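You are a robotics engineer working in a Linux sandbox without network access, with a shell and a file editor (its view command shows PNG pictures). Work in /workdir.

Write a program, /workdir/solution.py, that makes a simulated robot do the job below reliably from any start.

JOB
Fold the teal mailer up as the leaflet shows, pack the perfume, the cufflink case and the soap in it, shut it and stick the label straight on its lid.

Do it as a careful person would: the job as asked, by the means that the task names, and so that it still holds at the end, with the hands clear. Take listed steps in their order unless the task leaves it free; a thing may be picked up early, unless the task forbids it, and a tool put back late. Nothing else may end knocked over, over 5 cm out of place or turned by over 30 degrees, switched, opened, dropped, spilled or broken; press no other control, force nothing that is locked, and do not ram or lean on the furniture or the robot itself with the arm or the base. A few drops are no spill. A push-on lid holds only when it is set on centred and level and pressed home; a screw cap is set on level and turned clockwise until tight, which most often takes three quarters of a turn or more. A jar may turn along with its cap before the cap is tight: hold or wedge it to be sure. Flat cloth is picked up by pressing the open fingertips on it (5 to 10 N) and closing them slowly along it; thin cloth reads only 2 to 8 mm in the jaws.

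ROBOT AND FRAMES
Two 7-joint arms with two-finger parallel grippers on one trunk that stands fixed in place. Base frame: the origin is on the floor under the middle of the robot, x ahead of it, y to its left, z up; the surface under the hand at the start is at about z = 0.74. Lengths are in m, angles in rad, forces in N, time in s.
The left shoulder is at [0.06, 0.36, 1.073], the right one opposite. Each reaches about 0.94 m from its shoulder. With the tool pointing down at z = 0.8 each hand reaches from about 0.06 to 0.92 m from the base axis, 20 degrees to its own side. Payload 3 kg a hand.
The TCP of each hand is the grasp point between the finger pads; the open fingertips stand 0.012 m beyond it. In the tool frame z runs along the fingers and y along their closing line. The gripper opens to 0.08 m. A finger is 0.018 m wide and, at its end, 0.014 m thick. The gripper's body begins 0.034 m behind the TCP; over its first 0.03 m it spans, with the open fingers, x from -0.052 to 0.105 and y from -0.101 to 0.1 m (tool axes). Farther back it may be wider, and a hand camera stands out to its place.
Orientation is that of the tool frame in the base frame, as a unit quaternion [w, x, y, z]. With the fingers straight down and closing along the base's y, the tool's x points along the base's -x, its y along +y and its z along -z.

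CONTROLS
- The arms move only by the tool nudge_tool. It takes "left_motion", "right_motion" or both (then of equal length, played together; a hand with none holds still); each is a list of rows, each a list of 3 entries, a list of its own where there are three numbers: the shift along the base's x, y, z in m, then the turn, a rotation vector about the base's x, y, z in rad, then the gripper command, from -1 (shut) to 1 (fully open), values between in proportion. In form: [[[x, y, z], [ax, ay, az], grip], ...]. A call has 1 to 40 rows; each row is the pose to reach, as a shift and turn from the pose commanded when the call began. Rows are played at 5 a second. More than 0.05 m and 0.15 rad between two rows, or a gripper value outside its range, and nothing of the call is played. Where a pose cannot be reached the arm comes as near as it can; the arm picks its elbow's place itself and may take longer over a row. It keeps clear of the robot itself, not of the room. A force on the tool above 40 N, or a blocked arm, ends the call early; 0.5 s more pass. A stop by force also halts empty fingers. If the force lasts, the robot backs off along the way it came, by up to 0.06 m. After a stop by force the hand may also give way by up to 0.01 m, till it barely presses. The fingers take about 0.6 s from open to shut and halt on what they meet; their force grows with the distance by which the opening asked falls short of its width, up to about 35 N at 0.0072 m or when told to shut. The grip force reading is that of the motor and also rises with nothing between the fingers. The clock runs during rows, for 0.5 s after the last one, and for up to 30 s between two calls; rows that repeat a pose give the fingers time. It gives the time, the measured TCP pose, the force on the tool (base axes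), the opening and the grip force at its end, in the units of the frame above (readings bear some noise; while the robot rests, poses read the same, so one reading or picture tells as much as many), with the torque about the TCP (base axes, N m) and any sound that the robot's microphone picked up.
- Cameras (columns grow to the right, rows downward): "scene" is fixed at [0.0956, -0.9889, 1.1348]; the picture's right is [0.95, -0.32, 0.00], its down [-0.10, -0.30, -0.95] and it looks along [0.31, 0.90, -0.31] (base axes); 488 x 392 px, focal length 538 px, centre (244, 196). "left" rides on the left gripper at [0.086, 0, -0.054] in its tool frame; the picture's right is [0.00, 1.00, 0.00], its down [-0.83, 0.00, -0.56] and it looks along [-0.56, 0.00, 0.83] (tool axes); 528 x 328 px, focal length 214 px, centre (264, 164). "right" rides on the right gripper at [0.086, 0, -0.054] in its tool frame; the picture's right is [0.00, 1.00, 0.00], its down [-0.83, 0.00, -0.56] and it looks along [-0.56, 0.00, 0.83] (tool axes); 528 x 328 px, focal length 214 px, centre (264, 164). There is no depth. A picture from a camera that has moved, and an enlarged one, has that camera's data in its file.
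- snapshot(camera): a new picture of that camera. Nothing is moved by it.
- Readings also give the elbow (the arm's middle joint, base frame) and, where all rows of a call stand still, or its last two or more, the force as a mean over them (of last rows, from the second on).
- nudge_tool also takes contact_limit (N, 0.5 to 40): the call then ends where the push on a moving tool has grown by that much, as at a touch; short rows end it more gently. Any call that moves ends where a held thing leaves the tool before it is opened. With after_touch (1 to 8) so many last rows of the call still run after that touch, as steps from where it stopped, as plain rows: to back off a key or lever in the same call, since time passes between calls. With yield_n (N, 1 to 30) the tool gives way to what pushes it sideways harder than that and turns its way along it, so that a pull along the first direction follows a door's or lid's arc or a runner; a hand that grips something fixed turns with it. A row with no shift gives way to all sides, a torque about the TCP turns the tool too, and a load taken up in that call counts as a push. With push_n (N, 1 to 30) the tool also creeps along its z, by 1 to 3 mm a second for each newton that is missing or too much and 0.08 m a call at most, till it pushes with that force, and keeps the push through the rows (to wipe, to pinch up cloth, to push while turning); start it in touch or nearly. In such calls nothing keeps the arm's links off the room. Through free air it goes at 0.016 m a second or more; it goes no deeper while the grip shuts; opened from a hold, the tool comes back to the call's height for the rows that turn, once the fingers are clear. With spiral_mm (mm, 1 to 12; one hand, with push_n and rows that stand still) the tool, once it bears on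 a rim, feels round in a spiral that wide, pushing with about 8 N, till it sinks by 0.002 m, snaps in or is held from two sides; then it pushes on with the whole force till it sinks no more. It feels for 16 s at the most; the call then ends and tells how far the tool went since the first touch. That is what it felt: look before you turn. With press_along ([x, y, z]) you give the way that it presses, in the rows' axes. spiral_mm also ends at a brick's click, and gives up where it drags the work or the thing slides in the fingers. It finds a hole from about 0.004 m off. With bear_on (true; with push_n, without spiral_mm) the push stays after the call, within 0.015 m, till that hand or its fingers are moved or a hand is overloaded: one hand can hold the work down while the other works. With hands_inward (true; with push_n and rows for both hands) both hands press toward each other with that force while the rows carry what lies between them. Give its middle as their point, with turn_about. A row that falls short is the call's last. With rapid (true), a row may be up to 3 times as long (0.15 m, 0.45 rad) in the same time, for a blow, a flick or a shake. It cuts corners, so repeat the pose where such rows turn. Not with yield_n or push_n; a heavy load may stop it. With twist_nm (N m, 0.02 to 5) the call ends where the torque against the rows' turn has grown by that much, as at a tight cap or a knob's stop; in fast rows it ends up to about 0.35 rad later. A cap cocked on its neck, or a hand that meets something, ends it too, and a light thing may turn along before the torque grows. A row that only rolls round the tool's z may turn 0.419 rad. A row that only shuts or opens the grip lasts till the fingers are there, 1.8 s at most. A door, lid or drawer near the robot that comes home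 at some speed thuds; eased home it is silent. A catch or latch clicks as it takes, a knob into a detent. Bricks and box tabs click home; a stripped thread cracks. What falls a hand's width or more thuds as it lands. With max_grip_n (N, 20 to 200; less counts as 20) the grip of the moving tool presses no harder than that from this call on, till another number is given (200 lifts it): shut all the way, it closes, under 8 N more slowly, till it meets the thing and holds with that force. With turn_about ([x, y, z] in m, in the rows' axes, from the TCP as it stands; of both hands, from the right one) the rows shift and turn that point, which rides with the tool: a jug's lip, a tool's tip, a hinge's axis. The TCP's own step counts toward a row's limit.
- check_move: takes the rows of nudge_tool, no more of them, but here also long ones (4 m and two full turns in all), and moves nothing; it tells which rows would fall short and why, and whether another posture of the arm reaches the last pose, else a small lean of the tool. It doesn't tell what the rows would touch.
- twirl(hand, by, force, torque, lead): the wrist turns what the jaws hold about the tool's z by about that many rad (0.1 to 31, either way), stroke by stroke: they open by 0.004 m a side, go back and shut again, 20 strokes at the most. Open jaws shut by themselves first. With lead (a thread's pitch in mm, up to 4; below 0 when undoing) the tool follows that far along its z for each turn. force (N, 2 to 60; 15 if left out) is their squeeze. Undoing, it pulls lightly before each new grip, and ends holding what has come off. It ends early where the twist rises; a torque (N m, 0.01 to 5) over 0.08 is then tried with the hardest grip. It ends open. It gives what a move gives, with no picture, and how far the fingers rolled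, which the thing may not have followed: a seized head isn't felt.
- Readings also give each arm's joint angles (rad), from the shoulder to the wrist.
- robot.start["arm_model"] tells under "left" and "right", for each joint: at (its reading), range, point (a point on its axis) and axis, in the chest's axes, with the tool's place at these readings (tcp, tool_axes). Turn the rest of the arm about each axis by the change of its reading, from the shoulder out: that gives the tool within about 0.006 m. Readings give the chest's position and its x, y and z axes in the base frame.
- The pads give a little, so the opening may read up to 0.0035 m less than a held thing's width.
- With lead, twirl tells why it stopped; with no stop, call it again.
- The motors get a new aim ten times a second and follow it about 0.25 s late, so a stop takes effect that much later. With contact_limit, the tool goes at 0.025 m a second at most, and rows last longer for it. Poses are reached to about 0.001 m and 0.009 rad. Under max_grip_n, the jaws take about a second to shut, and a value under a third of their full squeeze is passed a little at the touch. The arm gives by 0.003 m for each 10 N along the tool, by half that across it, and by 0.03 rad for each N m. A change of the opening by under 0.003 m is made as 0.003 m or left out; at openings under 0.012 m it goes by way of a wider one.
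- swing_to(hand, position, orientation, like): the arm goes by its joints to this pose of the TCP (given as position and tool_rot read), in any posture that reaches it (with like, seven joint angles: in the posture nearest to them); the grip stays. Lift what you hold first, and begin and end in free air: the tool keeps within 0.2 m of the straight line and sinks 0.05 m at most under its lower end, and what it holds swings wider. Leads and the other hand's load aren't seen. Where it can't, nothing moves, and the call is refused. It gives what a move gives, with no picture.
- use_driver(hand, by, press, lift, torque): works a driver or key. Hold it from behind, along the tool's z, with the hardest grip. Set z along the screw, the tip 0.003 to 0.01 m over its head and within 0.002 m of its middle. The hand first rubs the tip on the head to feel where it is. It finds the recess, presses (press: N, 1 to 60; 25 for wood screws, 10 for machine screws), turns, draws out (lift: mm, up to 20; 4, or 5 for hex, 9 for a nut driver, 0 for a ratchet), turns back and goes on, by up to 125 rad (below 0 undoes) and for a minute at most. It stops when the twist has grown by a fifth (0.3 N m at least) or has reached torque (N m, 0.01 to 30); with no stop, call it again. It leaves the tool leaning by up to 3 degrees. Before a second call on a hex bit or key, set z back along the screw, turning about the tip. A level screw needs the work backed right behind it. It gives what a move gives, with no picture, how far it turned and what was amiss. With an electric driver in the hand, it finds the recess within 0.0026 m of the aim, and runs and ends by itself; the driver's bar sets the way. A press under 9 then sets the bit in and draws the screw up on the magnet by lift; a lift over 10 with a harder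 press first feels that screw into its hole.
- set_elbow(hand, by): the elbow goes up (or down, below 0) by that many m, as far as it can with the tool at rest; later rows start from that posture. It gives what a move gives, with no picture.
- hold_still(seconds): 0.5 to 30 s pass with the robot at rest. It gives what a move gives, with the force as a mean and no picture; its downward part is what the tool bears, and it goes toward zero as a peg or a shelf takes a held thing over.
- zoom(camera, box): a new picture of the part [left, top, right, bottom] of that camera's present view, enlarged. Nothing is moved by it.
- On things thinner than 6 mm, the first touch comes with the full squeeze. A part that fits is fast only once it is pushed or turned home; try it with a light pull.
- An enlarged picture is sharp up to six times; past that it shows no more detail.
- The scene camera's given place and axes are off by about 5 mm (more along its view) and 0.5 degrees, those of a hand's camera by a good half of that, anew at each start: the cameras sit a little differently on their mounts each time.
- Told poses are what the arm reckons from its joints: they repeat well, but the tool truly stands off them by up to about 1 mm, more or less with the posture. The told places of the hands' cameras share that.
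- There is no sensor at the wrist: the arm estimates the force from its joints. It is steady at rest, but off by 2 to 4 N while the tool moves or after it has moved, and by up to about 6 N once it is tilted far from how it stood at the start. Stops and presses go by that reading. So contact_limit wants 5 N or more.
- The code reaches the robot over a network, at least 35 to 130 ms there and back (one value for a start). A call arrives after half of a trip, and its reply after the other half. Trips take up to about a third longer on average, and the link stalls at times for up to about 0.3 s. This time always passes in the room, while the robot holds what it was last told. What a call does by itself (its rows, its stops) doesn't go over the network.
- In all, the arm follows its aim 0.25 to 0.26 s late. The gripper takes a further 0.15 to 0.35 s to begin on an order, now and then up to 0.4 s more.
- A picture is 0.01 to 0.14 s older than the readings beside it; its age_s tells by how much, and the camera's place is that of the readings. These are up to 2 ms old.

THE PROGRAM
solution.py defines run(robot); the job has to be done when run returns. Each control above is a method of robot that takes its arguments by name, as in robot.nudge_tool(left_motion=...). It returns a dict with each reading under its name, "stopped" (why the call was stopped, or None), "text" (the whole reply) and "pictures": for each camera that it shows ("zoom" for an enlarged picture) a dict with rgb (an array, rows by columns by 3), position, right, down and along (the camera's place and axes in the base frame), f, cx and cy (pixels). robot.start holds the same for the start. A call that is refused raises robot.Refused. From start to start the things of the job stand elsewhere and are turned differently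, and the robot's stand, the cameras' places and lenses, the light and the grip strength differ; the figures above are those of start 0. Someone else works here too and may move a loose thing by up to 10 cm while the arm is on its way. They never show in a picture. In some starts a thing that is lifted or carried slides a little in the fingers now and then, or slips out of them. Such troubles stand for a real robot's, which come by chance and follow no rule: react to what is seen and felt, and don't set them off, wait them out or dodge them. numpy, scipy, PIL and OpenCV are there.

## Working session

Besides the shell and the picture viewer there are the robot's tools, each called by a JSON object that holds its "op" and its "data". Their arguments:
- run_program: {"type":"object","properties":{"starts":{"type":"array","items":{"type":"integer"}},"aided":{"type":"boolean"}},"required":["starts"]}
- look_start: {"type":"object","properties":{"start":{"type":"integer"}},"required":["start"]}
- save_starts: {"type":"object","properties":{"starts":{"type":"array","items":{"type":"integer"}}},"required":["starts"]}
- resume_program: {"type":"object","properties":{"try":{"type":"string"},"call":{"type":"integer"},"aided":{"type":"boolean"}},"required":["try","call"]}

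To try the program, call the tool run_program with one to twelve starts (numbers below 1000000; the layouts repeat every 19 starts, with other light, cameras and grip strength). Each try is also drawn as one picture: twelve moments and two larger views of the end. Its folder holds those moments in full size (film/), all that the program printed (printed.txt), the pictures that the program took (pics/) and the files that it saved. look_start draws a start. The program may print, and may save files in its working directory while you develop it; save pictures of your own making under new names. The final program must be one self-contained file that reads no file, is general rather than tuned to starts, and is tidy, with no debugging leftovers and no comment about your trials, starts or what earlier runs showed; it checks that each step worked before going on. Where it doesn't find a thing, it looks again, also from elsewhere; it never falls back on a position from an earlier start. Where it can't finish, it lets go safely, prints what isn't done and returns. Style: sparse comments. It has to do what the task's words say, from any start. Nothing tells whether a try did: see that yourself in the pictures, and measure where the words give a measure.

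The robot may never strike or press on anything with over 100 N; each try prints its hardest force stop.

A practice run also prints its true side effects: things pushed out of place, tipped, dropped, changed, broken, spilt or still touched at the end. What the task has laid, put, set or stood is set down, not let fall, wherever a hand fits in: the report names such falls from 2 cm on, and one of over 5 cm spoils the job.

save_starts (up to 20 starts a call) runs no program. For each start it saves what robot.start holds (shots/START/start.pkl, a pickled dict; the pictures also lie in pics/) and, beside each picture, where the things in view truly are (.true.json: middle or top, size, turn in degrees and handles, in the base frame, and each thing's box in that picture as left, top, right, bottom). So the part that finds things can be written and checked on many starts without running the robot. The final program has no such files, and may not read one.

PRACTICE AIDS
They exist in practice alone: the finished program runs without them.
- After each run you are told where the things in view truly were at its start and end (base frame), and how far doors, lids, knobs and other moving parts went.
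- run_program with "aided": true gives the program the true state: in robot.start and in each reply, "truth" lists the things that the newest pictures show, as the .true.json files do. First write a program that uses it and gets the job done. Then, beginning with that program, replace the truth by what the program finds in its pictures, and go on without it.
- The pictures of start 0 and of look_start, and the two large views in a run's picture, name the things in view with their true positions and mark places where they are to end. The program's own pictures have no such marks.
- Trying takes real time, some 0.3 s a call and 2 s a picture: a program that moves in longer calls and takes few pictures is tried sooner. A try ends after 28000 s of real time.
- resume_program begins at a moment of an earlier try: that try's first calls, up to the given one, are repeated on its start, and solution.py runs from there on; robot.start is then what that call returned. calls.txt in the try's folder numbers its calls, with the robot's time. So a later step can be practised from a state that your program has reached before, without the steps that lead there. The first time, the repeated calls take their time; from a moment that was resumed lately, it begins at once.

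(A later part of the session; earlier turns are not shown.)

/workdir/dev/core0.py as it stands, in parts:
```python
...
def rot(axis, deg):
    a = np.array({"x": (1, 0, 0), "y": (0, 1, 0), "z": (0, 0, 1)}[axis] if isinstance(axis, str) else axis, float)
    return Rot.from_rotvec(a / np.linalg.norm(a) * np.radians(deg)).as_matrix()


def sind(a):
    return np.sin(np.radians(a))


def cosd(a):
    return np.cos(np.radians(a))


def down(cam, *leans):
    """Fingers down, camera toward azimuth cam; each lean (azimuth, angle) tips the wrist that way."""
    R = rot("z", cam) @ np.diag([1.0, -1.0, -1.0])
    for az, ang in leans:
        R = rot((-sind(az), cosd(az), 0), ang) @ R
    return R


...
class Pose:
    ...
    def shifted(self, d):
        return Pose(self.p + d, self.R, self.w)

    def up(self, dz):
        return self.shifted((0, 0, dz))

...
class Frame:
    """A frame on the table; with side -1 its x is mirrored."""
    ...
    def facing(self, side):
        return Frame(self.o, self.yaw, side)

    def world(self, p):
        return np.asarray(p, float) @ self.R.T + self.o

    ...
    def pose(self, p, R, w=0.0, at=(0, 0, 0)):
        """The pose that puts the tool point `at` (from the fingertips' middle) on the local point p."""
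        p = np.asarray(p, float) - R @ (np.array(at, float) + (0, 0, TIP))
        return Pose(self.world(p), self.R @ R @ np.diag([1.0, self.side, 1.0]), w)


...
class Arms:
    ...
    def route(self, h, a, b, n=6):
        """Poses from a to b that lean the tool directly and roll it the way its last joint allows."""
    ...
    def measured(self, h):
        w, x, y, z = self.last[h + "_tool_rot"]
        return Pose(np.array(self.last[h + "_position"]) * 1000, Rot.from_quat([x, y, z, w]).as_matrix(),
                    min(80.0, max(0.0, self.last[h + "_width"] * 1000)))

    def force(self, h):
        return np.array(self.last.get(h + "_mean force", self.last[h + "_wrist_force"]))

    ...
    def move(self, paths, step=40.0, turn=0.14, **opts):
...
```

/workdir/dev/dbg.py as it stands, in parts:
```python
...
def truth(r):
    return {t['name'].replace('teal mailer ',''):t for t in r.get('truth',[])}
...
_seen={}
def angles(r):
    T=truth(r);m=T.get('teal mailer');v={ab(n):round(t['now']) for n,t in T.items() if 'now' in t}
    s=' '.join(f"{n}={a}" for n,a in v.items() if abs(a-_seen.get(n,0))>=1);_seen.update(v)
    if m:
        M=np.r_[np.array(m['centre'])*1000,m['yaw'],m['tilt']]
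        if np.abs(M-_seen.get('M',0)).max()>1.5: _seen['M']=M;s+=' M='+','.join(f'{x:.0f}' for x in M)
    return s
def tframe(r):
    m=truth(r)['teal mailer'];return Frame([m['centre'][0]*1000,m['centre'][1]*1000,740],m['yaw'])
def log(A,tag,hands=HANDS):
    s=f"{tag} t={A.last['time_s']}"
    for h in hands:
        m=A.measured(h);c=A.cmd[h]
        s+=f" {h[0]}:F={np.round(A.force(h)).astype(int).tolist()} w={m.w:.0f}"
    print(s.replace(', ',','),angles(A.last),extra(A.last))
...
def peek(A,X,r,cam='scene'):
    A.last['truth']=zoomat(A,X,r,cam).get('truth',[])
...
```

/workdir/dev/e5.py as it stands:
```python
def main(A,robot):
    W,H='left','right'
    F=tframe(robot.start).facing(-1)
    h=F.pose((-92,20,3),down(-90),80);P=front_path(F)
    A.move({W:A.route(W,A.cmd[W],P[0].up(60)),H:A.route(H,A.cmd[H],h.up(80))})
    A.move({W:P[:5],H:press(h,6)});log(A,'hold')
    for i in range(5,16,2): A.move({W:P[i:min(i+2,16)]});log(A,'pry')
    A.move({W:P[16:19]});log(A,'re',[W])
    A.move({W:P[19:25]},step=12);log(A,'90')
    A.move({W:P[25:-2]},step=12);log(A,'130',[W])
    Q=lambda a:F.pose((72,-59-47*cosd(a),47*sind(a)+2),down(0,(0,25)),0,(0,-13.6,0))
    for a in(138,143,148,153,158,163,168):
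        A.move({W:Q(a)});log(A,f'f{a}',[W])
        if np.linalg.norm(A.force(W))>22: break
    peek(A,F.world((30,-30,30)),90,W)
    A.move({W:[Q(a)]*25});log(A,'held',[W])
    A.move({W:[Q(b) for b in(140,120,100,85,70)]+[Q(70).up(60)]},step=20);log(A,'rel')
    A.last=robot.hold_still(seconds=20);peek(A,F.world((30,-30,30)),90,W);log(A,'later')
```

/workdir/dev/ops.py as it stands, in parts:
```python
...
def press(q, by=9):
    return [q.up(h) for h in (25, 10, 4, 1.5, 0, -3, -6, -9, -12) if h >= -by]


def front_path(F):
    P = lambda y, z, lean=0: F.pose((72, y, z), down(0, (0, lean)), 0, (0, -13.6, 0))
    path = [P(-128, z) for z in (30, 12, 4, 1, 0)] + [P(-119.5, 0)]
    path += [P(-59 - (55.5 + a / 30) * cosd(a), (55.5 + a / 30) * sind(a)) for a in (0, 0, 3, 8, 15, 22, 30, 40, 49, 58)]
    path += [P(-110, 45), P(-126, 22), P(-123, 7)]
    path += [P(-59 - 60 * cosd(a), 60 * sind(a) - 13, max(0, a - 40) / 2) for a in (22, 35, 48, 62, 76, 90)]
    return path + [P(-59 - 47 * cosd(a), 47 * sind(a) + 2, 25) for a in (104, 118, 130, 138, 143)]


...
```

```bash
cd /workdir; python3 - <<'E'
s=open('dev/e5.py').read()
s=s.replace("    for i in range(5,16,2): A.move({W:P[i:min(i+2,16)]});log(A,'pry')\n","    A.move({W:P[5:16]});log(A,'pry')\n")
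open('dev/e5.py','w').write(s)
s=open('dev/ops.py').read()
s=s.replace("(30, 12, 4, 1, 0)] + [P(-119.5, 0)]","(30, 12, 4, 1, .5)] + [P(-119.5, .5)]").replace("(55.5 + a / 30) * sind(a)) for a in (0, 0, 3,","(55.5 + a / 30) * sind(a)) for a in (.5, .5, 3,")
open('dev/ops.py','w').write(s)
E
./mk dev/ops.py dev/e5.py
```

```text
(no output)
```

{"op": "run_program", "data": {"starts": [12], "aided": true}}

```text
start 12: the program ran to its end; ended at 49 s after 20 calls; force stops 0; side effects: gift mailer is still touched; gift mailer right side is still touched; picture: runs/037_start12/film.png
truly, at the start (base frame, m): teal mailer middle [0.519, 0.013, 0.741], turned -117.0 degrees; perfume middle [0.721, 0.167, 0.751], turned 149.0 degrees; teal mailer inside top [0.523, 0.011, 0.743], turned -117.0 degrees; cufflink case middle [0.647, 0.266, 0.75], turned 118.0 degrees; soap middle [0.458, 0.368, 0.749], turned 159.0 degrees; label middle [0.664, -0.324, 0.815], turned -97.0 degrees; teal mailer right back ear middle [0.547, -0.128, 0.741], turned to 0.0 degrees (shut 90.0, open 0.0); teal mailer right lid wing middle [0.633, -0.158, 0.741], turned to 0.0 degrees (shut 90.0, open 0.0); label feeder middle [0.705, -0.33, 0.777], turned -97.0 degrees; teal mailer right wall top middle [0.449, -0.126, 0.741], turned to 0.0 degrees (shut 90.0, open 0.0); teal mailer right inner wall middle [0.434, -0.155, 0.741], turned to 0.0 degrees (shut 90.0, open 0.0); teal mailer right outer wall middle [0.464, -0.095, 0.741], turned to -0.0 degrees (shut 90.0, open 0.0); teal mailer lid middle [0.678, -0.067, 0.741], turned to -0.0 degrees (shut 90.0, open 0.0); teal mailer back wall middle [0.599, -0.027, 0.741], turned to -0.0 degrees (shut 90.0, open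 0.0); teal mailer tuck flap middle [0.753, -0.104, 0.741], turned to -0.0 degrees (shut 90.0, open 0.0); teal mailer left front ear middle [0.491, 0.154, 0.741], turned to -0.0 degrees (shut 90.0, open 0.0)
truly, at the end (base frame, m): teal mailer middle [0.521, 0.013, 0.741], turned -117.0 degrees; perfume middle [0.721, 0.167, 0.751], turned 149.0 degrees; teal mailer inside top [0.525, 0.011, 0.743], turned -117.0 degrees; cufflink case middle [0.647, 0.266, 0.75], turned 118.0 degrees; soap middle [0.458, 0.368, 0.749], turned 159.0 degrees; label middle [0.664, -0.324, 0.815], turned -97.0 degrees; teal mailer right outer wall middle [0.466, -0.095, 0.741], turned to -0.0 degrees (shut 90.0, open 0.0); teal mailer right wall top middle [0.45, -0.125, 0.741], turned to 0.1 degrees (shut 90.0, open 0.0); teal mailer right back ear middle [0.548, -0.129, 0.742], turned to 0.0 degrees (shut 90.0, open 0.0); teal mailer right inner wall middle [0.435, -0.155, 0.742], turned to -0.0 degrees (shut 90.0, open 0.0); teal mailer right front ear middle [0.391, -0.048, 0.742], turned to 0.0 degrees (shut 90.0, open 0.0); teal mailer back wall middle [0.601, -0.028, 0.741], turned to 0.0 degrees (shut 90.0, open 0.0); teal mailer left front ear middle [0.495, 0.154, 0.742], turned to 0.0 degrees (shut 90.0, open 0.0); teal mailer front wall middle [0.442, 0.054, 0.742], turned to 0.0 degrees (shut 90.0, open 0.0); teal mailer left outer wall middle [0.577, 0.121, 0.742], turned to -0.0 degrees (shut 90.0, open 0.0); teal mailer right lid wing middle [0.633, -0.16, 0.742], turned to 0.0 degrees (shut 90.0, open 0.0)
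truly, parts that move: teal mailer right back ear turns from 90 (shut) to 0 (open) degrees: 0 at the start, 0 to 0 on the way, 0 at the end; teal mailer right lid wing turns from 90 (shut) to 0 (open) degrees: 0 at the start, 0 to 0 on the way, 0 at the end; teal mailer right wall top turns from 90 (shut) to 0 (open) degrees: 0 at the start, 0 to 0.1 on the way, 0.1 at the end; teal mailer right inner wall turns from 90 (shut) to 0 (open) degrees: 0 at the start, 0 to 0 on the way, -0 at the end; teal mailer right outer wall turns from 90 (shut) to 0 (open) degrees: -0 at the start, -0 to -0 on the way, -0 at the end; teal mailer lid turns from 90 (shut) to 0 (open) degrees: -0 at the start, -0 to -0 on the way, -0 at the end; teal mailer back wall turns from 90 (shut) to 0 (open) degrees: -0 at the start, -0 to -0 on the way, 0 at the end; teal mailer tuck flap turns from 90 (shut) to 0 (open) degrees: -0 at the start, -0 to -0 on the way, -0 at the end
hold t=6.0 l:F=[0,0,2] w=0 r:F=[-5,-4,15] w=80  M=519,13,741,-117,0 
pry t=8.8 l:F=[-2,-1,0] w=0 r:F=[-2,-3,13] w=80  M=521,13,741,-117,0 
re t=10.0 l:F=[-2,0,3] w=0  
90 t=12.8 l:F=[-3,-1,1] w=0 r:F=[-4,-4,16] w=80  
130 t=14.1 l:F=[-1,0,3] w=0  
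f138 t=14.9 l:F=[0,0,2] w=0  
f143 t=15.7 l:F=[0,0,3] w=0  
f148 t=16.5 l:F=[-1,0,3] w=0  
f153 t=17.4 l:F=[-2,1,4] w=0  
f158 t=18.2 l:F=[-2,0,3] w=0  
f163 t=19.0 l:F=[-1,0,3] w=0  
f168 t=19.8 l:F=[-2,0,3] w=0  
held t=25.7 l:F=[-2,0,3] w=0  
rel t=28.1 l:F=[-1,-1,1] w=0 r:F=[-2,-4,14] w=80  
later t=48.7 l:F=[-1,-1,1] w=0 r:F=[-3,-4,14] w=80
```

```bash
cd /workdir; cat > dev/e6.py <<'E'
def main(A,robot):
    W,H='left','right'
    F=tframe(robot.start).facing(-1)
    h=F.pose((-92,20,3),down(-90),80)
    def P(y,z,t=0):
        if t: return F.pose((72,y,z+13.5*sind(t)),down(0,(-90,t)),72,(0,36,0))
        return F.pose((72,y,z),down(0),0,(0,-13.6,0))
    A.move({W:A.route(W,A.cmd[W],P(-130,60)),H:A.route(H,A.cmd[H],h.up(80))})
    A.move({W:[P(-128,z) for z in(30,12,4)],H:press(h,6)+[h.up(-7.5)]});log(A,'hold')
    for z0,i,t,slow in((.4,3,0,0),(.4,3,0,1),(.4,3,5,0),(.4,5,0,0),(.4,5,0,1),(.4,5,5,0),(.4,7,0,0),(.4,7,0,1),(.4,4,0,0)):
        F=tframe(A.last).facing(-1);r=60.5-i
        A.move({W:[P(-126,12,t),P(-126,12,t),P(-126,12,t),P(-126,4,t),P(-126,z0,t),P(-120,z0,t)]+[P(-119.5+i*k/3,z0,t) for k in(1,2,3)]})
        m=A.measured(W);e=(m.p-A.cmd[W].p)@F.R;f=A.force(W)@F.R
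        A.move({W:[P(-59-r*cosd(a),r*sind(a),t) for a in((1,2,3,4,5,6,7,8,9,10) if slow else(3,10))]})
        print(z0,i,t,slow,'defl',np.round(e,1),'F',np.round(f),'->',truth(A.last).get('front wall',{}).get('now'),truth(A.last)['teal mailer']['tilt'],np.round((A.measured(W).p-A.cmd[W].p)@F.R,1),np.round(A.force(W)@F.R),angles(A.last))
        if i==5: peek(A,F.world((80,-117,8)),18,W)
        A.move({W:[P(-126,10,t)]})
E
./mk dev/ops.py dev/e6.py
```

```text
(no output)
```

{"op": "run_program", "data": {"starts": [12], "aided": true}}

```text
start 12: the program ran to its end; ended at 51 s after 35 calls; force stops 0; side effects: gift mailer is still touched; gift mailer right side is still touched; picture: runs/038_start12/film.png
truly, at the start (base frame, m): teal mailer middle [0.519, 0.013, 0.741], turned -117.0 degrees; perfume middle [0.721, 0.167, 0.751], turned 149.0 degrees; teal mailer inside top [0.523, 0.011, 0.743], turned -117.0 degrees; cufflink case middle [0.647, 0.266, 0.75], turned 118.0 degrees; soap middle [0.458, 0.368, 0.749], turned 159.0 degrees; label middle [0.664, -0.324, 0.815], turned -97.0 degrees; teal mailer right back ear middle [0.547, -0.128, 0.741], turned to 0.0 degrees (shut 90.0, open 0.0); teal mailer right lid wing middle [0.633, -0.158, 0.741], turned to 0.0 degrees (shut 90.0, open 0.0); label feeder middle [0.705, -0.33, 0.777], turned -97.0 degrees; teal mailer right wall top middle [0.449, -0.126, 0.741], turned to 0.0 degrees (shut 90.0, open 0.0); teal mailer right inner wall middle [0.434, -0.155, 0.741], turned to 0.0 degrees (shut 90.0, open 0.0); teal mailer right outer wall middle [0.464, -0.095, 0.741], turned to -0.0 degrees (shut 90.0, open 0.0); teal mailer lid middle [0.678, -0.067, 0.741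], turned to -0.0 degrees (shut 90.0, open 0.0); teal mailer back wall middle [0.599, -0.027, 0.741], turned to -0.0 degrees (shut 90.0, open 0.0); teal mailer tuck flap middle [0.753, -0.104, 0.741], turned to -0.0 degrees (shut 90.0, open 0.0); teal mailer left front ear middle [0.491, 0.154, 0.741], turned to -0.0 degrees (shut 90.0, open 0.0)
truly, at the end (base frame, m): teal mailer middle [0.532, 0.009, 0.741], turned -121.0 degrees; perfume middle [0.733, 0.163, 0.751], turned 154.0 degrees; teal mailer inside top [0.535, 0.007, 0.743], turned -121.0 degrees; cufflink case middle [0.647, 0.266, 0.75], turned 118.0 degrees; label middle [0.664, -0.324, 0.815], turned -97.0 degrees; teal mailer right outer wall middle [0.469, -0.095, 0.741], turned to -0.0 degrees (shut 90.0, open 0.0); teal mailer right wall top middle [0.451, -0.124, 0.741], turned to 0.1 degrees (shut 90.0, open 0.0); teal mailer left front ear middle [0.515, 0.152, 0.742], turned to 0.0 degrees (shut 90.0, open 0.0); teal mailer right back ear middle [0.548, -0.134, 0.742], turned to 0.0 degrees (shut 90.0, open 0.0); teal mailer front wall middle [0.456, 0.055, 0.742], turned to -0.0 degrees (shut 90.0, open 0.0); teal mailer right inner wall middle [0.434, -0.153, 0.742], turned to -0.0 degrees (shut 90.0, open 0.0); teal mailer right front ear middle [0.398, -0.043, 0.742], turned to 0.0 degrees (shut 90.0, open 0.0); teal mailer back wall middle [0.609, -0.038, 0.741], turned to 0.0 degrees (shut 90.0, open 0.0); teal mailer left outer wall middle [0.595, 0.113, 0.742], turned to 0.1 degrees (shut 90.0, open 0.0); teal mailer right lid wing middle [0.631, -0.171, 0.742], turned to 0.0 degrees (shut 90.0, open 0.0); teal mailer left wall top middle [0.613, 0.142, 0.742], turned to 0.0 degrees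 (shut 90.0, open 0.0)
truly, parts that move: teal mailer right back ear turns from 90 (shut) to 0 (open) degrees: 0 at the start, 0 to 0 on the way, 0 at the end; teal mailer right lid wing turns from 90 (shut) to 0 (open) degrees: 0 at the start, 0 to 0 on the way, 0 at the end; teal mailer right wall top turns from 90 (shut) to 0 (open) degrees: 0 at the start, 0 to 0.1 on the way, 0.1 at the end; teal mailer right inner wall turns from 90 (shut) to 0 (open) degrees: 0 at the start, 0 to 0 on the way, -0 at the end; teal mailer right outer wall turns from 90 (shut) to 0 (open) degrees: -0 at the start, -0 to -0 on the way, -0 at the end; teal mailer lid turns from 90 (shut) to 0 (open) degrees: -0 at the start, -0 to -0 on the way, -0 at the end; teal mailer back wall turns from 90 (shut) to 0 (open) degrees: -0 at the start, -0 to -0 on the way, 0 at the end; teal mailer tuck flap turns from 90 (shut) to 0 (open) degrees: -0 at the start, -0 to -0 on the way, -0 at the end
hold t=6.2 l:F=[0,0,3] w=0 r:F=[-6,-5,18] w=80  M=519,13,741,-117,0 
0.4 3 0 0 defl [ 0.4 -1.6  0.1] F [-2. -4.  1.] -> 6.6 0 [ 0.7 -1.1 -1.2] [-0. -4. -1.] FW=7
0.4 3 0 1 defl [ 0.3 -1.9  0.1] F [-2. -5.  2.] -> 7.5 0 [ 0.8 -1.3 -1.4] [ 1. -4. -2.] FW=8 M=522,13,742,-117,0
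0.4 3 5 0 defl [-0.1 -2.   0. ] F [-1. -6.  3.] -> 0.5 0 [ 0.5 -0.3 -0.2] [-1. -2.  1.] FW=0
0.4 5 0 0 defl [ 0.5 -3.7 -0.3] F [ 1. -9.  2.] -> 7.7 0 [ 1.4 -2.3 -1.3] [ 1. -5. -2.] FW=8 M=524,12,742,-118,0
0.4 5 0 1 defl [ 0.9 -2.6  0. ] F [ 2. -9.  3.] -> 7.1 0 [ 1.1 -1.9 -1.6] [ 1. -5. -2.] FW=7
0.4 5 5 0 defl [ 0.8 -2.  -0.4] F [ 0. -7.  1.] -> 0.6 0 [ 0.2  0.3 -0.2] [ 0. -2. -0.] FW=1 M=527,11,741,-119,0
0.4 7 0 0 defl [ 0.6 -3.8 -0.2] F [  2. -11.   6.] -> 7.7 0 [ 1.4 -2.3 -1. ] [ 3. -6. -1.] FW=8 M=529,10,742,-120,0
0.4 7 0 1 defl [ 1.4 -3.   0.1] F [  3. -10.   3.] -> 7.0 0 [ 1.8 -1.9 -1.3] [ 3. -6. -1.] FW=7 M=532,9,742,-121,0
0.4 4 0 0 defl [ 0.5 -2.3  0. ] F [ 0. -5.  2.] -> 7.8 0 [ 0.8 -2.  -1. ] [-1. -5. -1.] FW=8
```

```bash
cd /workdir; cat > dev/e5.py <<'E'
def main(A,robot):
    W,H='left','right'
    F=tframe(robot.start).facing(-1)
    h=F.pose((-92,31,3),down(110),80)
    P = lambda y, z, lean=0, x=22: F.pose((x, y, z), down(0, (0, lean)), 0, (0, -13.6, 0))
    A.move({W:A.route(W,A.cmd[W],P(-128,90)),H:A.route(H,A.cmd[H],h.up(80))})
    A.move({W:[P(-128,z) for z in(30,12,4,1,-1.5)],H:press(h,6)+[h.up(-8)]});log(A,'hold')
    z0=A.measured(W).p[2]-P(0,0).p[2]+.4
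    A.move({W:[P(y,z0) for y in(-128,-128,-124,-120,-118.5,-117,-115.5)]});log(A,'edge')
    r=-((A.measured(W).p-P(-59,0).p)@F.R)[1];print(z0,r);r-=3.4
    A.move({W:[P(-59-(r+a/40)*cosd(a),z0+(r+a/40)*sind(a)) for a in(0,3,8,15,22,30,40,50)]});log(A,'pry')
    A.move({W:[P(-112,40),P(-126,25,0,45),P(-126,14,0,72),P(-123,5,0,72)]});log(A,'re',[W])
    A.move({W:[P(-59 - 60 * cosd(a), 60 * sind(a) - 13, max(0, a - 40) / 2,72) for a in (18, 33, 48, 62, 76, 90)]},step=12);log(A,'90')
    Q=lambda a:P(-59-47*cosd(a),47*sind(a)+2,25,72)
    A.move({W:[Q(a) for a in(104,118,130)]},step=12);log(A,'130',[W])
    if _seen['FW']<60: return
    for a in(138,143,148,153,158,163,168):
        A.move({W:Q(a)});log(A,f'f{a}',[W])
        if np.linalg.norm(A.force(W))>20: break
    peek(A,F.world((30,-30,30)),90,W)
    A.move({W:[Q(a)]*25});log(A,'held',[W])
    A.move({W:[Q(b) for b in(140,120,100,85,70)]+[Q(70).up(60)]},step=20);log(A,'rel')
    A.last=robot.hold_still(seconds=20);peek(A,F.world((30,-30,30)),90,W);log(A,'later')
E
./mk dev/ops.py dev/e5.py
```

```text
(no output)
```

{"op": "run_program", "data": {"starts": [12], "aided": true}}

```text
start 12: the program ran to its end; ended at 16 s after 7 calls; force stops 0; side effects: gift mailer is still touched; gift mailer right side is still touched; picture: runs/039_start12/film.png
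truly, at the start (base frame, m): teal mailer middle [0.519, 0.013, 0.741], turned -117.0 degrees; perfume middle [0.721, 0.167, 0.751], turned 149.0 degrees; teal mailer inside top [0.523, 0.011, 0.743], turned -117.0 degrees; cufflink case middle [0.647, 0.266, 0.75], turned 118.0 degrees; soap middle [0.458, 0.368, 0.749], turned 159.0 degrees; label middle [0.664, -0.324, 0.815], turned -97.0 degrees; teal mailer right back ear middle [0.547, -0.128, 0.741], turned to 0.0 degrees (shut 90.0, open 0.0); teal mailer right lid wing middle [0.633, -0.158, 0.741], turned to 0.0 degrees (shut 90.0, open 0.0); label feeder middle [0.705, -0.33, 0.777], turned -97.0 degrees; teal mailer right wall top middle [0.449, -0.126, 0.741], turned to 0.0 degrees (shut 90.0, open 0.0); teal mailer right inner wall middle [0.434, -0.155, 0.741], turned to 0.0 degrees (shut 90.0, open 0.0); teal mailer right outer wall middle [0.464, -0.095, 0.741], turned to -0.0 degrees (shut 90.0, open 0.0); teal mailer lid middle [0.678, -0.067, 0.741], turned to -0.0 degrees (shut 90.0, open 0.0); teal mailer back wall middle [0.599, -0.027, 0.741], turned to -0.0 degrees (shut 90.0, open 0.0); teal mailer tuck flap middle [0.753, -0.104, 0.741], turned to -0.0 degrees (shut 90.0, open 0.0); teal mailer left front ear middle [0.491, 0.154, 0.741], turned to -0.0 degrees (shut 90.0, open 0.0)
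truly, at the end (base frame, m): teal mailer middle [0.524, 0.012, 0.741], turned -118.0 degrees; perfume middle [0.721, 0.167, 0.751], turned 149.0 degrees; teal mailer inside top [0.528, 0.01, 0.743], turned -118.0 degrees; cufflink case middle [0.647, 0.266, 0.75], turned 118.0 degrees; soap middle [0.458, 0.368, 0.749], turned 159.0 degrees; label middle [0.664, -0.324, 0.815], turned -97.0 degrees; teal mailer right outer wall middle [0.467, -0.095, 0.741], turned to -0.0 degrees (shut 90.0, open 0.0); teal mailer right back ear middle [0.548, -0.13, 0.742], turned to 0.0 degrees (shut 90.0, open 0.0); teal mailer left front ear middle [0.5, 0.154, 0.744], turned to 0.0 degrees (shut 90.0, open 0.0); teal mailer right wall top middle [0.451, -0.125, 0.741], turned to 0.2 degrees (shut 90.0, open 0.0); teal mailer left outer wall middle [0.582, 0.119, 0.742], turned to 0.0 degrees (shut 90.0, open 0.0); teal mailer front wall middle [0.446, 0.054, 0.744], turned to 5.3 degrees (shut 90.0, open 0.0); teal mailer right inner wall middle [0.435, -0.154, 0.742], turned to 0.0 degrees (shut 90.0, open 0.0); teal mailer left wall top middle [0.598, 0.149, 0.742], turned to -0.0 degrees (shut 90.0, open 0.0); teal mailer back wall middle [0.603, -0.03, 0.742], turned to 0.0 degrees (shut 90.0, open 0.0); teal mailer right front ear middle [0.393, -0.047, 0.744], turned to -0.0 degrees (shut 90.0, open 0.0)
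truly, parts that move: teal mailer right back ear turns from 90 (shut) to 0 (open) degrees: 0 at the start, 0 to 0 on the way, 0 at the end; teal mailer right lid wing turns from 90 (shut) to 0 (open) degrees: 0 at the start, 0 to 0 on the way, 0 at the end; teal mailer right wall top turns from 90 (shut) to 0 (open) degrees: 0 at the start, 0 to 0.2 on the way, 0.2 at the end; teal mailer right inner wall turns from 90 (shut) to 0 (open) degrees: 0 at the start, 0 to 0 on the way, 0 at the end; teal mailer right outer wall turns from 90 (shut) to 0 (open) degrees: -0 at the start, -0 to -0 on the way, -0 at the end; teal mailer lid turns from 90 (shut) to 0 (open) degrees: -0 at the start, -0 to -0 on the way, -0 at the end; teal mailer back wall turns from 90 (shut) to 0 (open) degrees: -0 at the start, -0 to -0 on the way, 0 at the end; teal mailer tuck flap turns from 90 (shut) to 0 (open) degrees: -0 at the start, -0 to -0 on the way, -0 at the end
hold t=6.6 l:F=[-1,0,5] w=0 r:F=[-5,-6,20] w=80  M=519,13,741,-117,0 
edge t=8.6 l:F=[-6,3,2] w=0 r:F=[-3,-5,20] w=80  
0.7000000000000682 58.386137002884226
pry t=10.9 l:F=[-2,-1,1] w=0 r:F=[-1,-4,19] w=80 FW=5 M=522,13,741,-117,0 
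re t=12.4 l:F=[-2,-2,1] w=0  
90 t=15.2 l:F=[0,-1,1] w=0 r:F=[1,-4,19] w=80  M=524,12,741,-118,0 
130 t=16.4 l:F=[-2,0,2] w=0
```

```bash
cd /workdir; python3 - <<'E'
s=open('dev/e5.py').read()
a=s.index("    r=-((A.measured");b=s.index("    Q=lambda a:")
s=s[:a]+'''    r=-((A.measured(W).p-P(-59,0).p)@F.R)[1];print(z0,r)
    A.move({W:[P(-59-(r-3.4-a/9)*cosd(a),z0+(r-3.4-a/9)*sind(a)) for a in(0,3,9,17,26,34)]});log(A,'pry')
    A.move({W:[P(-120,22),P(-126,10),P(-126,3),P(-124,z0)]});log(A,'re',[W])
    A.move({W:[P(-59-r+d,z0) for d in(0,1.5,3,4.5)]});log(A,'edge',[W])
    y0=((A.measured(W).p-P(0,0).p)@F.R)[1]+58.5;print(y0)
    A.move({W:[P(y0-59*cosd(a)+i,59*sind(a)-o) for a,i,o in((12,4,8),(18,4,8),(26,4,8),(36,3,8),(48,2,8),(58,0,9))]});log(A,'pry2')
    A.move({W:[P(-112,36),P(-124,22,0,45),P(-124,12,0,72),P(-121,5,0,72)]});log(A,'re',[W])
    A.move({W:[P(y0 - 59 * cosd(a), 59 * sind(a) - 15, max(0, a - 40) / 2,72) for a in (22, 35, 48, 62, 76, 90)]},step=12);log(A,'90')
'''+s[b:].replace('P(-59-47','P(y0-47')
open('dev/e5.py','w').write(s)
E
./mk dev/ops.py dev/e5.py
```

```text
(no output)
```

{"op": "run_program", "data": {"starts": [12], "aided": true}}

```text
start 12: the program ran to its end; ended at 54 s after 23 calls; force stops 0; side effects: gift mailer is still touched; gift mailer right side is still touched; picture: runs/040_start12/film.png
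truly, at the start (base frame, m): teal mailer middle [0.519, 0.013, 0.741], turned -117.0 degrees; perfume middle [0.721, 0.167, 0.751], turned 149.0 degrees; teal mailer inside top [0.523, 0.011, 0.743], turned -117.0 degrees; cufflink case middle [0.647, 0.266, 0.75], turned 118.0 degrees; soap middle [0.458, 0.368, 0.749], turned 159.0 degrees; label middle [0.664, -0.324, 0.815], turned -97.0 degrees; teal mailer right back ear middle [0.547, -0.128, 0.741], turned to 0.0 degrees (shut 90.0, open 0.0); teal mailer right lid wing middle [0.633, -0.158, 0.741], turned to 0.0 degrees (shut 90.0, open 0.0); label feeder middle [0.705, -0.33, 0.777], turned -97.0 degrees; teal mailer right wall top middle [0.449, -0.126, 0.741], turned to 0.0 degrees (shut 90.0, open 0.0); teal mailer right inner wall middle [0.434, -0.155, 0.741], turned to 0.0 degrees (shut 90.0, open 0.0); teal mailer right outer wall middle [0.464, -0.095, 0.741], turned to -0.0 degrees (shut 90.0, open 0.0); teal mailer lid middle [0.678, -0.067, 0.741], turned to -0.0 degrees (shut 90.0, open 0.0); teal mailer back wall middle [0.599, -0.027, 0.741], turned to -0.0 degrees (shut 90.0, open 0.0); teal mailer tuck flap middle [0.753, -0.104, 0.741], turned to -0.0 degrees (shut 90.0, open 0.0); teal mailer left front ear middle [0.491, 0.154, 0.741], turned to -0.0 degrees (shut 90.0, open 0.0)
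truly, at the end (base frame, m): teal mailer middle [0.528, 0.012, 0.741], turned -119.0 degrees; perfume middle [0.723, 0.167, 0.751], turned 150.0 degrees; teal mailer inside top [0.531, 0.01, 0.743], turned -119.0 degrees; soap middle [0.458, 0.368, 0.749], turned 159.0 degrees; label middle [0.664, -0.324, 0.815], turned -97.0 degrees; teal mailer right outer wall middle [0.468, -0.094, 0.741], turned to -0.0 degrees (shut 90.0, open 0.0); teal mailer right back ear middle [0.549, -0.13, 0.742], turned to 0.0 degrees (shut 90.0, open 0.0); teal mailer right wall top middle [0.451, -0.124, 0.741], turned to 0.1 degrees (shut 90.0, open 0.0); teal mailer left front ear middle [0.518, 0.143, 0.771], turned to -34.3 degrees (shut 90.0, open 0.0); teal mailer right inner wall middle [0.435, -0.153, 0.742], turned to 0.0 degrees (shut 90.0, open 0.0); teal mailer right front ear middle [0.411, -0.048, 0.771], turned to -34.3 degrees (shut 90.0, open 0.0); teal mailer back wall middle [0.606, -0.032, 0.741], turned to 0.0 degrees (shut 90.0, open 0.0); teal mailer front wall middle [0.477, 0.04, 0.772], turned to 92.1 degrees (shut 90.0, open 0.0); teal mailer right lid wing middle [0.633, -0.165, 0.742], turned to 0.0 degrees (shut 90.0, open 0.0); teal mailer left outer wall middle [0.587, 0.118, 0.742], turned to 0.0 degrees (shut 90.0, open 0.0); teal mailer lid middle [0.682, -0.075, 0.741], turned to -0.0 degrees (shut 90.0, open 0.0)
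truly, parts that move: teal mailer right back ear turns from 90 (shut) to 0 (open) degrees: 0 at the start, 0 to 0 on the way, 0 at the end; teal mailer right lid wing turns from 90 (shut) to 0 (open) degrees: 0 at the start, 0 to 0 on the way, 0 at the end; teal mailer right wall top turns from 90 (shut) to 0 (open) degrees: 0 at the start, 0 to 0.1 on the way, 0.1 at the end; teal mailer right inner wall turns from 90 (shut) to 0 (open) degrees: 0 at the start, 0 to 0 on the way, 0 at the end; teal mailer right outer wall turns from 90 (shut) to 0 (open) degrees: -0 at the start, -0 to -0 on the way, -0 at the end; teal mailer lid turns from 90 (shut) to 0 (open) degrees: -0 at the start, -0 to -0 on the way, -0 at the end; teal mailer back wall turns from 90 (shut) to 0 (open) degrees: -0 at the start, -0 to -0 on the way, 0 at the end; teal mailer tuck flap turns from 90 (shut) to 0 (open) degrees: -0 at the start, -0 to -0 on the way, -0 at the end
hold t=6.6 l:F=[-1,0,5] w=0 r:F=[-5,-6,20] w=80  M=519,13,741,-117,0 
edge t=8.6 l:F=[-6,3,2] w=0 r:F=[-3,-5,20] w=80  
0.7000000000000682 58.386137002884226
pry t=10.5 l:F=[-9,11,2] w=0 r:F=[2,-6,18] w=80 FW=27 M=524,12,742,-118,0 
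re t=11.9 l:F=[-2,1,2] w=0 FW=8 
edge t=13.3 l:F=[-5,2,1] w=0  
-54.98734308102232
pry2 t=15.1 l:F=[-6,5,4] w=0 r:F=[2,-4,18] w=80 FW=53 
re t=16.5 l:F=[-3,0,2] w=0 FW=23 
90 t=19.3 l:F=[-10,-6,15] w=0 r:F=[3,-2,17] w=80 FW=83 M=528,12,741,-119,0 
130 t=20.6 l:F=[-7,0,5] w=0 FW=122 
f138 t=21.4 l:F=[-4,0,6] w=0 FW=132 
f143 t=22.2 l:F=[-5,0,8] w=0 LFE=-2 RFE=-2 FW=135 
f148 t=23.0 l:F=[-7,0,11] w=0 LFE=-7 RFE=-7 FW=139 
f153 t=23.8 l:F=[-9,0,14] w=0 LFE=-16 RFE=-16 FW=143 
f158 t=24.7 l:F=[-8,0,18] w=0 LFE=-24 RFE=-24 FW=146 
f163 t=25.5 l:F=[-9,-2,21] w=0 LFE=-34 FW=149 RFE=-34 
held t=31.3 l:F=[-4,-3,13] w=0 LFE=-66 RFE=-66 FW=157 
rel t=33.6 l:F=[-1,-2,-1] w=0 r:F=[2,0,16] w=80 LFE=-34 RFE=-34 FW=92 
later t=54.2 l:F=[-1,-2,0] w=0 r:F=[2,0,17] w=80
```

```bash
cd /workdir; cp dev/e5.py dev/e5_front.py; cat > dev/e6.py <<'E'
def slide(A,h,d,turn,by,v,lean=0,**kw):
    peek(A,(500,0,740),400)
    F=tframe(A.last).facing(1 if h=='right' else -1)
    G=lambda F:F.pose((112,130,3+5.3*sind(lean)),down(180,(0,lean)),66)
    g=G(F);c=F.world((0,55,0))
    A.move({h:A.route(h,A.cmd[h],g.up(30))+[g.up(z) for z in(10,4,1.5,0,-by)]});f=A.force(h)[2]
    L=np.linalg.norm(d)+abs(turn)*2.4;n=int(L/v*5)+6
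    s=np.cumsum(np.minimum(1,np.minimum(np.arange(1,n+1),np.arange(n,0,-1)*2)/8));s/=s[-1]
    P=[G(Frame(c+np.r_[d,0]*t+rot('z',turn*t)@(F.o-c),F.yaw+turn*t,F.side)).up(-by) for t in s]
    try: A.move({h:P},**kw)
    except Trouble as e: print(str(e)[:90])
    f2=A.force(h);A.move({h:A.cmd[h].up(30)});peek(A,(500,0,740),400);E=tframe(A.last).facing(F.side)
    print(d,turn,by,v,lean,f,np.round(f2),'-> slip',np.round((G(E).p-A.cmd[h].p)[:2]),'of',np.round((A.cmd[h].p-g.p)[:2]),'turn',E.yaw-F.yaw)
def main(A,robot):
    A.move({'left':A.cmd['left'].shifted((0,150,50))})
    slide(A,'right',(0,-60),0,3.5,25)
    slide(A,'right',(0,0),30,3.5,25)
    slide(A,'right',(0,0),-30,2,25)
    slide(A,'right',(0,0),30,2,12)
    slide(A,'right',(0,0),-30,3.5,25,15)
    slide(A,'right',(0,0),30,5,15,15)
E
./mk dev/ops.py dev/e6.py
```

```text
(no output)
```

{"op": "run_program", "data": {"starts": [11], "aided": true}}

```text
start 11: the program ran to its end; ended at 28 s after 11 calls; force stops 0; side effects: none; picture: runs/041_start11/film.png
truly, at the start (base frame, m): teal mailer middle [0.422, 0.006, 0.741], turned -109.0 degrees; perfume middle [0.517, 0.285, 0.751], turned 5.0 degrees; teal mailer inside top [0.426, 0.005, 0.743], turned -109.0 degrees; cufflink case middle [0.402, 0.272, 0.75], turned 68.0 degrees; soap middle [0.607, 0.198, 0.749], turned 39.0 degrees; label middle [0.443, -0.446, 0.815], turned -89.0 degrees; teal mailer left inner wall middle [0.485, 0.184, 0.741], turned to 0.0 degrees (shut 90.0, open 0.0); teal mailer left wall top middle [0.474, 0.153, 0.741], turned to 0.0 degrees (shut 90.0, open 0.0); teal mailer left front ear middle [0.377, 0.143, 0.741], turned to -0.0 degrees (shut 90.0, open 0.0); teal mailer right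 lid wing middle [0.557, -0.149, 0.741], turned to 0.0 degrees (shut 90.0, open 0.0); teal mailer left outer wall middle [0.463, 0.121, 0.741], turned to -0.0 degrees (shut 90.0, open 0.0); teal mailer right back ear middle [0.468, -0.13, 0.741], turned to 0.0 degrees (shut 90.0, open 0.0); label feeder middle [0.484, -0.445, 0.777], turned -89.0 degrees; teal mailer tuck flap middle [0.669, -0.08, 0.741], turned to -0.0 degrees (shut 90.0, open 0.0); teal mailer lid middle [0.59, -0.052, 0.741], turned to -0.0 degrees (shut 90.0, open 0.0); teal mailer left back ear middle [0.543, 0.084, 0.741], turned to 0.0 degrees (shut 90.0, open 0.0)
truly, at the end (base frame, m): teal mailer middle [0.419, -0.044, 0.742], turned -93.0 degrees; perfume middle [0.517, 0.285, 0.751], turned 5.0 degrees; teal mailer inside top [0.423, -0.044, 0.743], turned -93.0 degrees; cufflink case middle [0.402, 0.272, 0.75], turned 68.0 degrees; soap middle [0.607, 0.198, 0.749], turned 39.0 degrees; label middle [0.443, -0.446, 0.815], turned -89.0 degrees; teal mailer right lid wing middle [0.592, -0.155, 0.742], turned to 0.0 degrees (shut 90.0, open 0.0); teal mailer right back ear middle [0.501, -0.162, 0.742], turned to -0.0 degrees (shut 90.0, open 0.0); teal mailer lid middle [0.596, -0.053, 0.741], turned to 0.0 degrees (shut 90.0, open 0.0); teal mailer back wall middle [0.508, -0.048, 0.742], turned to -0.0 degrees (shut 90.0, open 0.0); teal mailer right outer wall middle [0.412, -0.165, 0.742], turned to 0.0 degrees (shut 90.0, open 0.0); teal mailer tuck flap middle [0.68, -0.058, 0.742], turned to 0.0 degrees (shut 90.0, open 0.0); teal mailer right wall top middle [0.41, -0.199, 0.742], turned to 0.0 degrees (shut 90.0, open 0.0); teal mailer right inner wall middle [0.409, -0.232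, 0.742], turned to -0.0 degrees (shut 90.0, open 0.0); teal mailer left lid wing middle [0.603, 0.049, 0.742], turned to 0.0 degrees (shut 90.0, open 0.0); teal mailer left back ear middle [0.513, 0.065, 0.742], turned to 0.0 degrees (shut 90.0, open 0.0)
truly, parts that move: teal mailer left inner wall turns from 90 (shut) to 0 (open) degrees: 0 at the start, 0 to 0 on the way, 0 at the end; teal mailer left wall top turns from 90 (shut) to 0 (open) degrees: 0 at the start, 0 to 0 on the way, 0 at the end; teal mailer left front ear turns from 90 (shut) to 0 (open) degrees: -0 at the start, -0 to -0 on the way, -0 at the end; teal mailer right lid wing turns from 90 (shut) to 0 (open) degrees: 0 at the start, 0 to 0 on the way, 0 at the end; teal mailer left outer wall turns from 90 (shut) to 0 (open) degrees: -0 at the start, -0 to -0 on the way, -0 at the end; teal mailer right back ear turns from 90 (shut) to 0 (open) degrees: 0 at the start, 0 to 0 on the way, -0 at the end; teal mailer tuck flap turns from 90 (shut) to 0 (open) degrees: -0 at the start, -0 to -0 on the way, 0 at the end; teal mailer lid turns from 90 (shut) to 0 (open) degrees: -0 at the start, -0 to -0 on the way, 0 at the end
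(0, -60) 0 3.5 25 0 7.8 [2. 2. 7.] -> slip [-3. 14.] of [  0. -60.] turn -1.0
right hand out of reach, approached as far as the arm can: row 19 (row 19: joint 7 at its 
resync right [  1.7  -1.9 -11.8]
TROUBLE call 11 right hand out of reach, approached as far as the arm can: row 1 (row 1: joint 7 at its end (1 is at the shoulder); short by 0.009 m and 0.0 rad)
```

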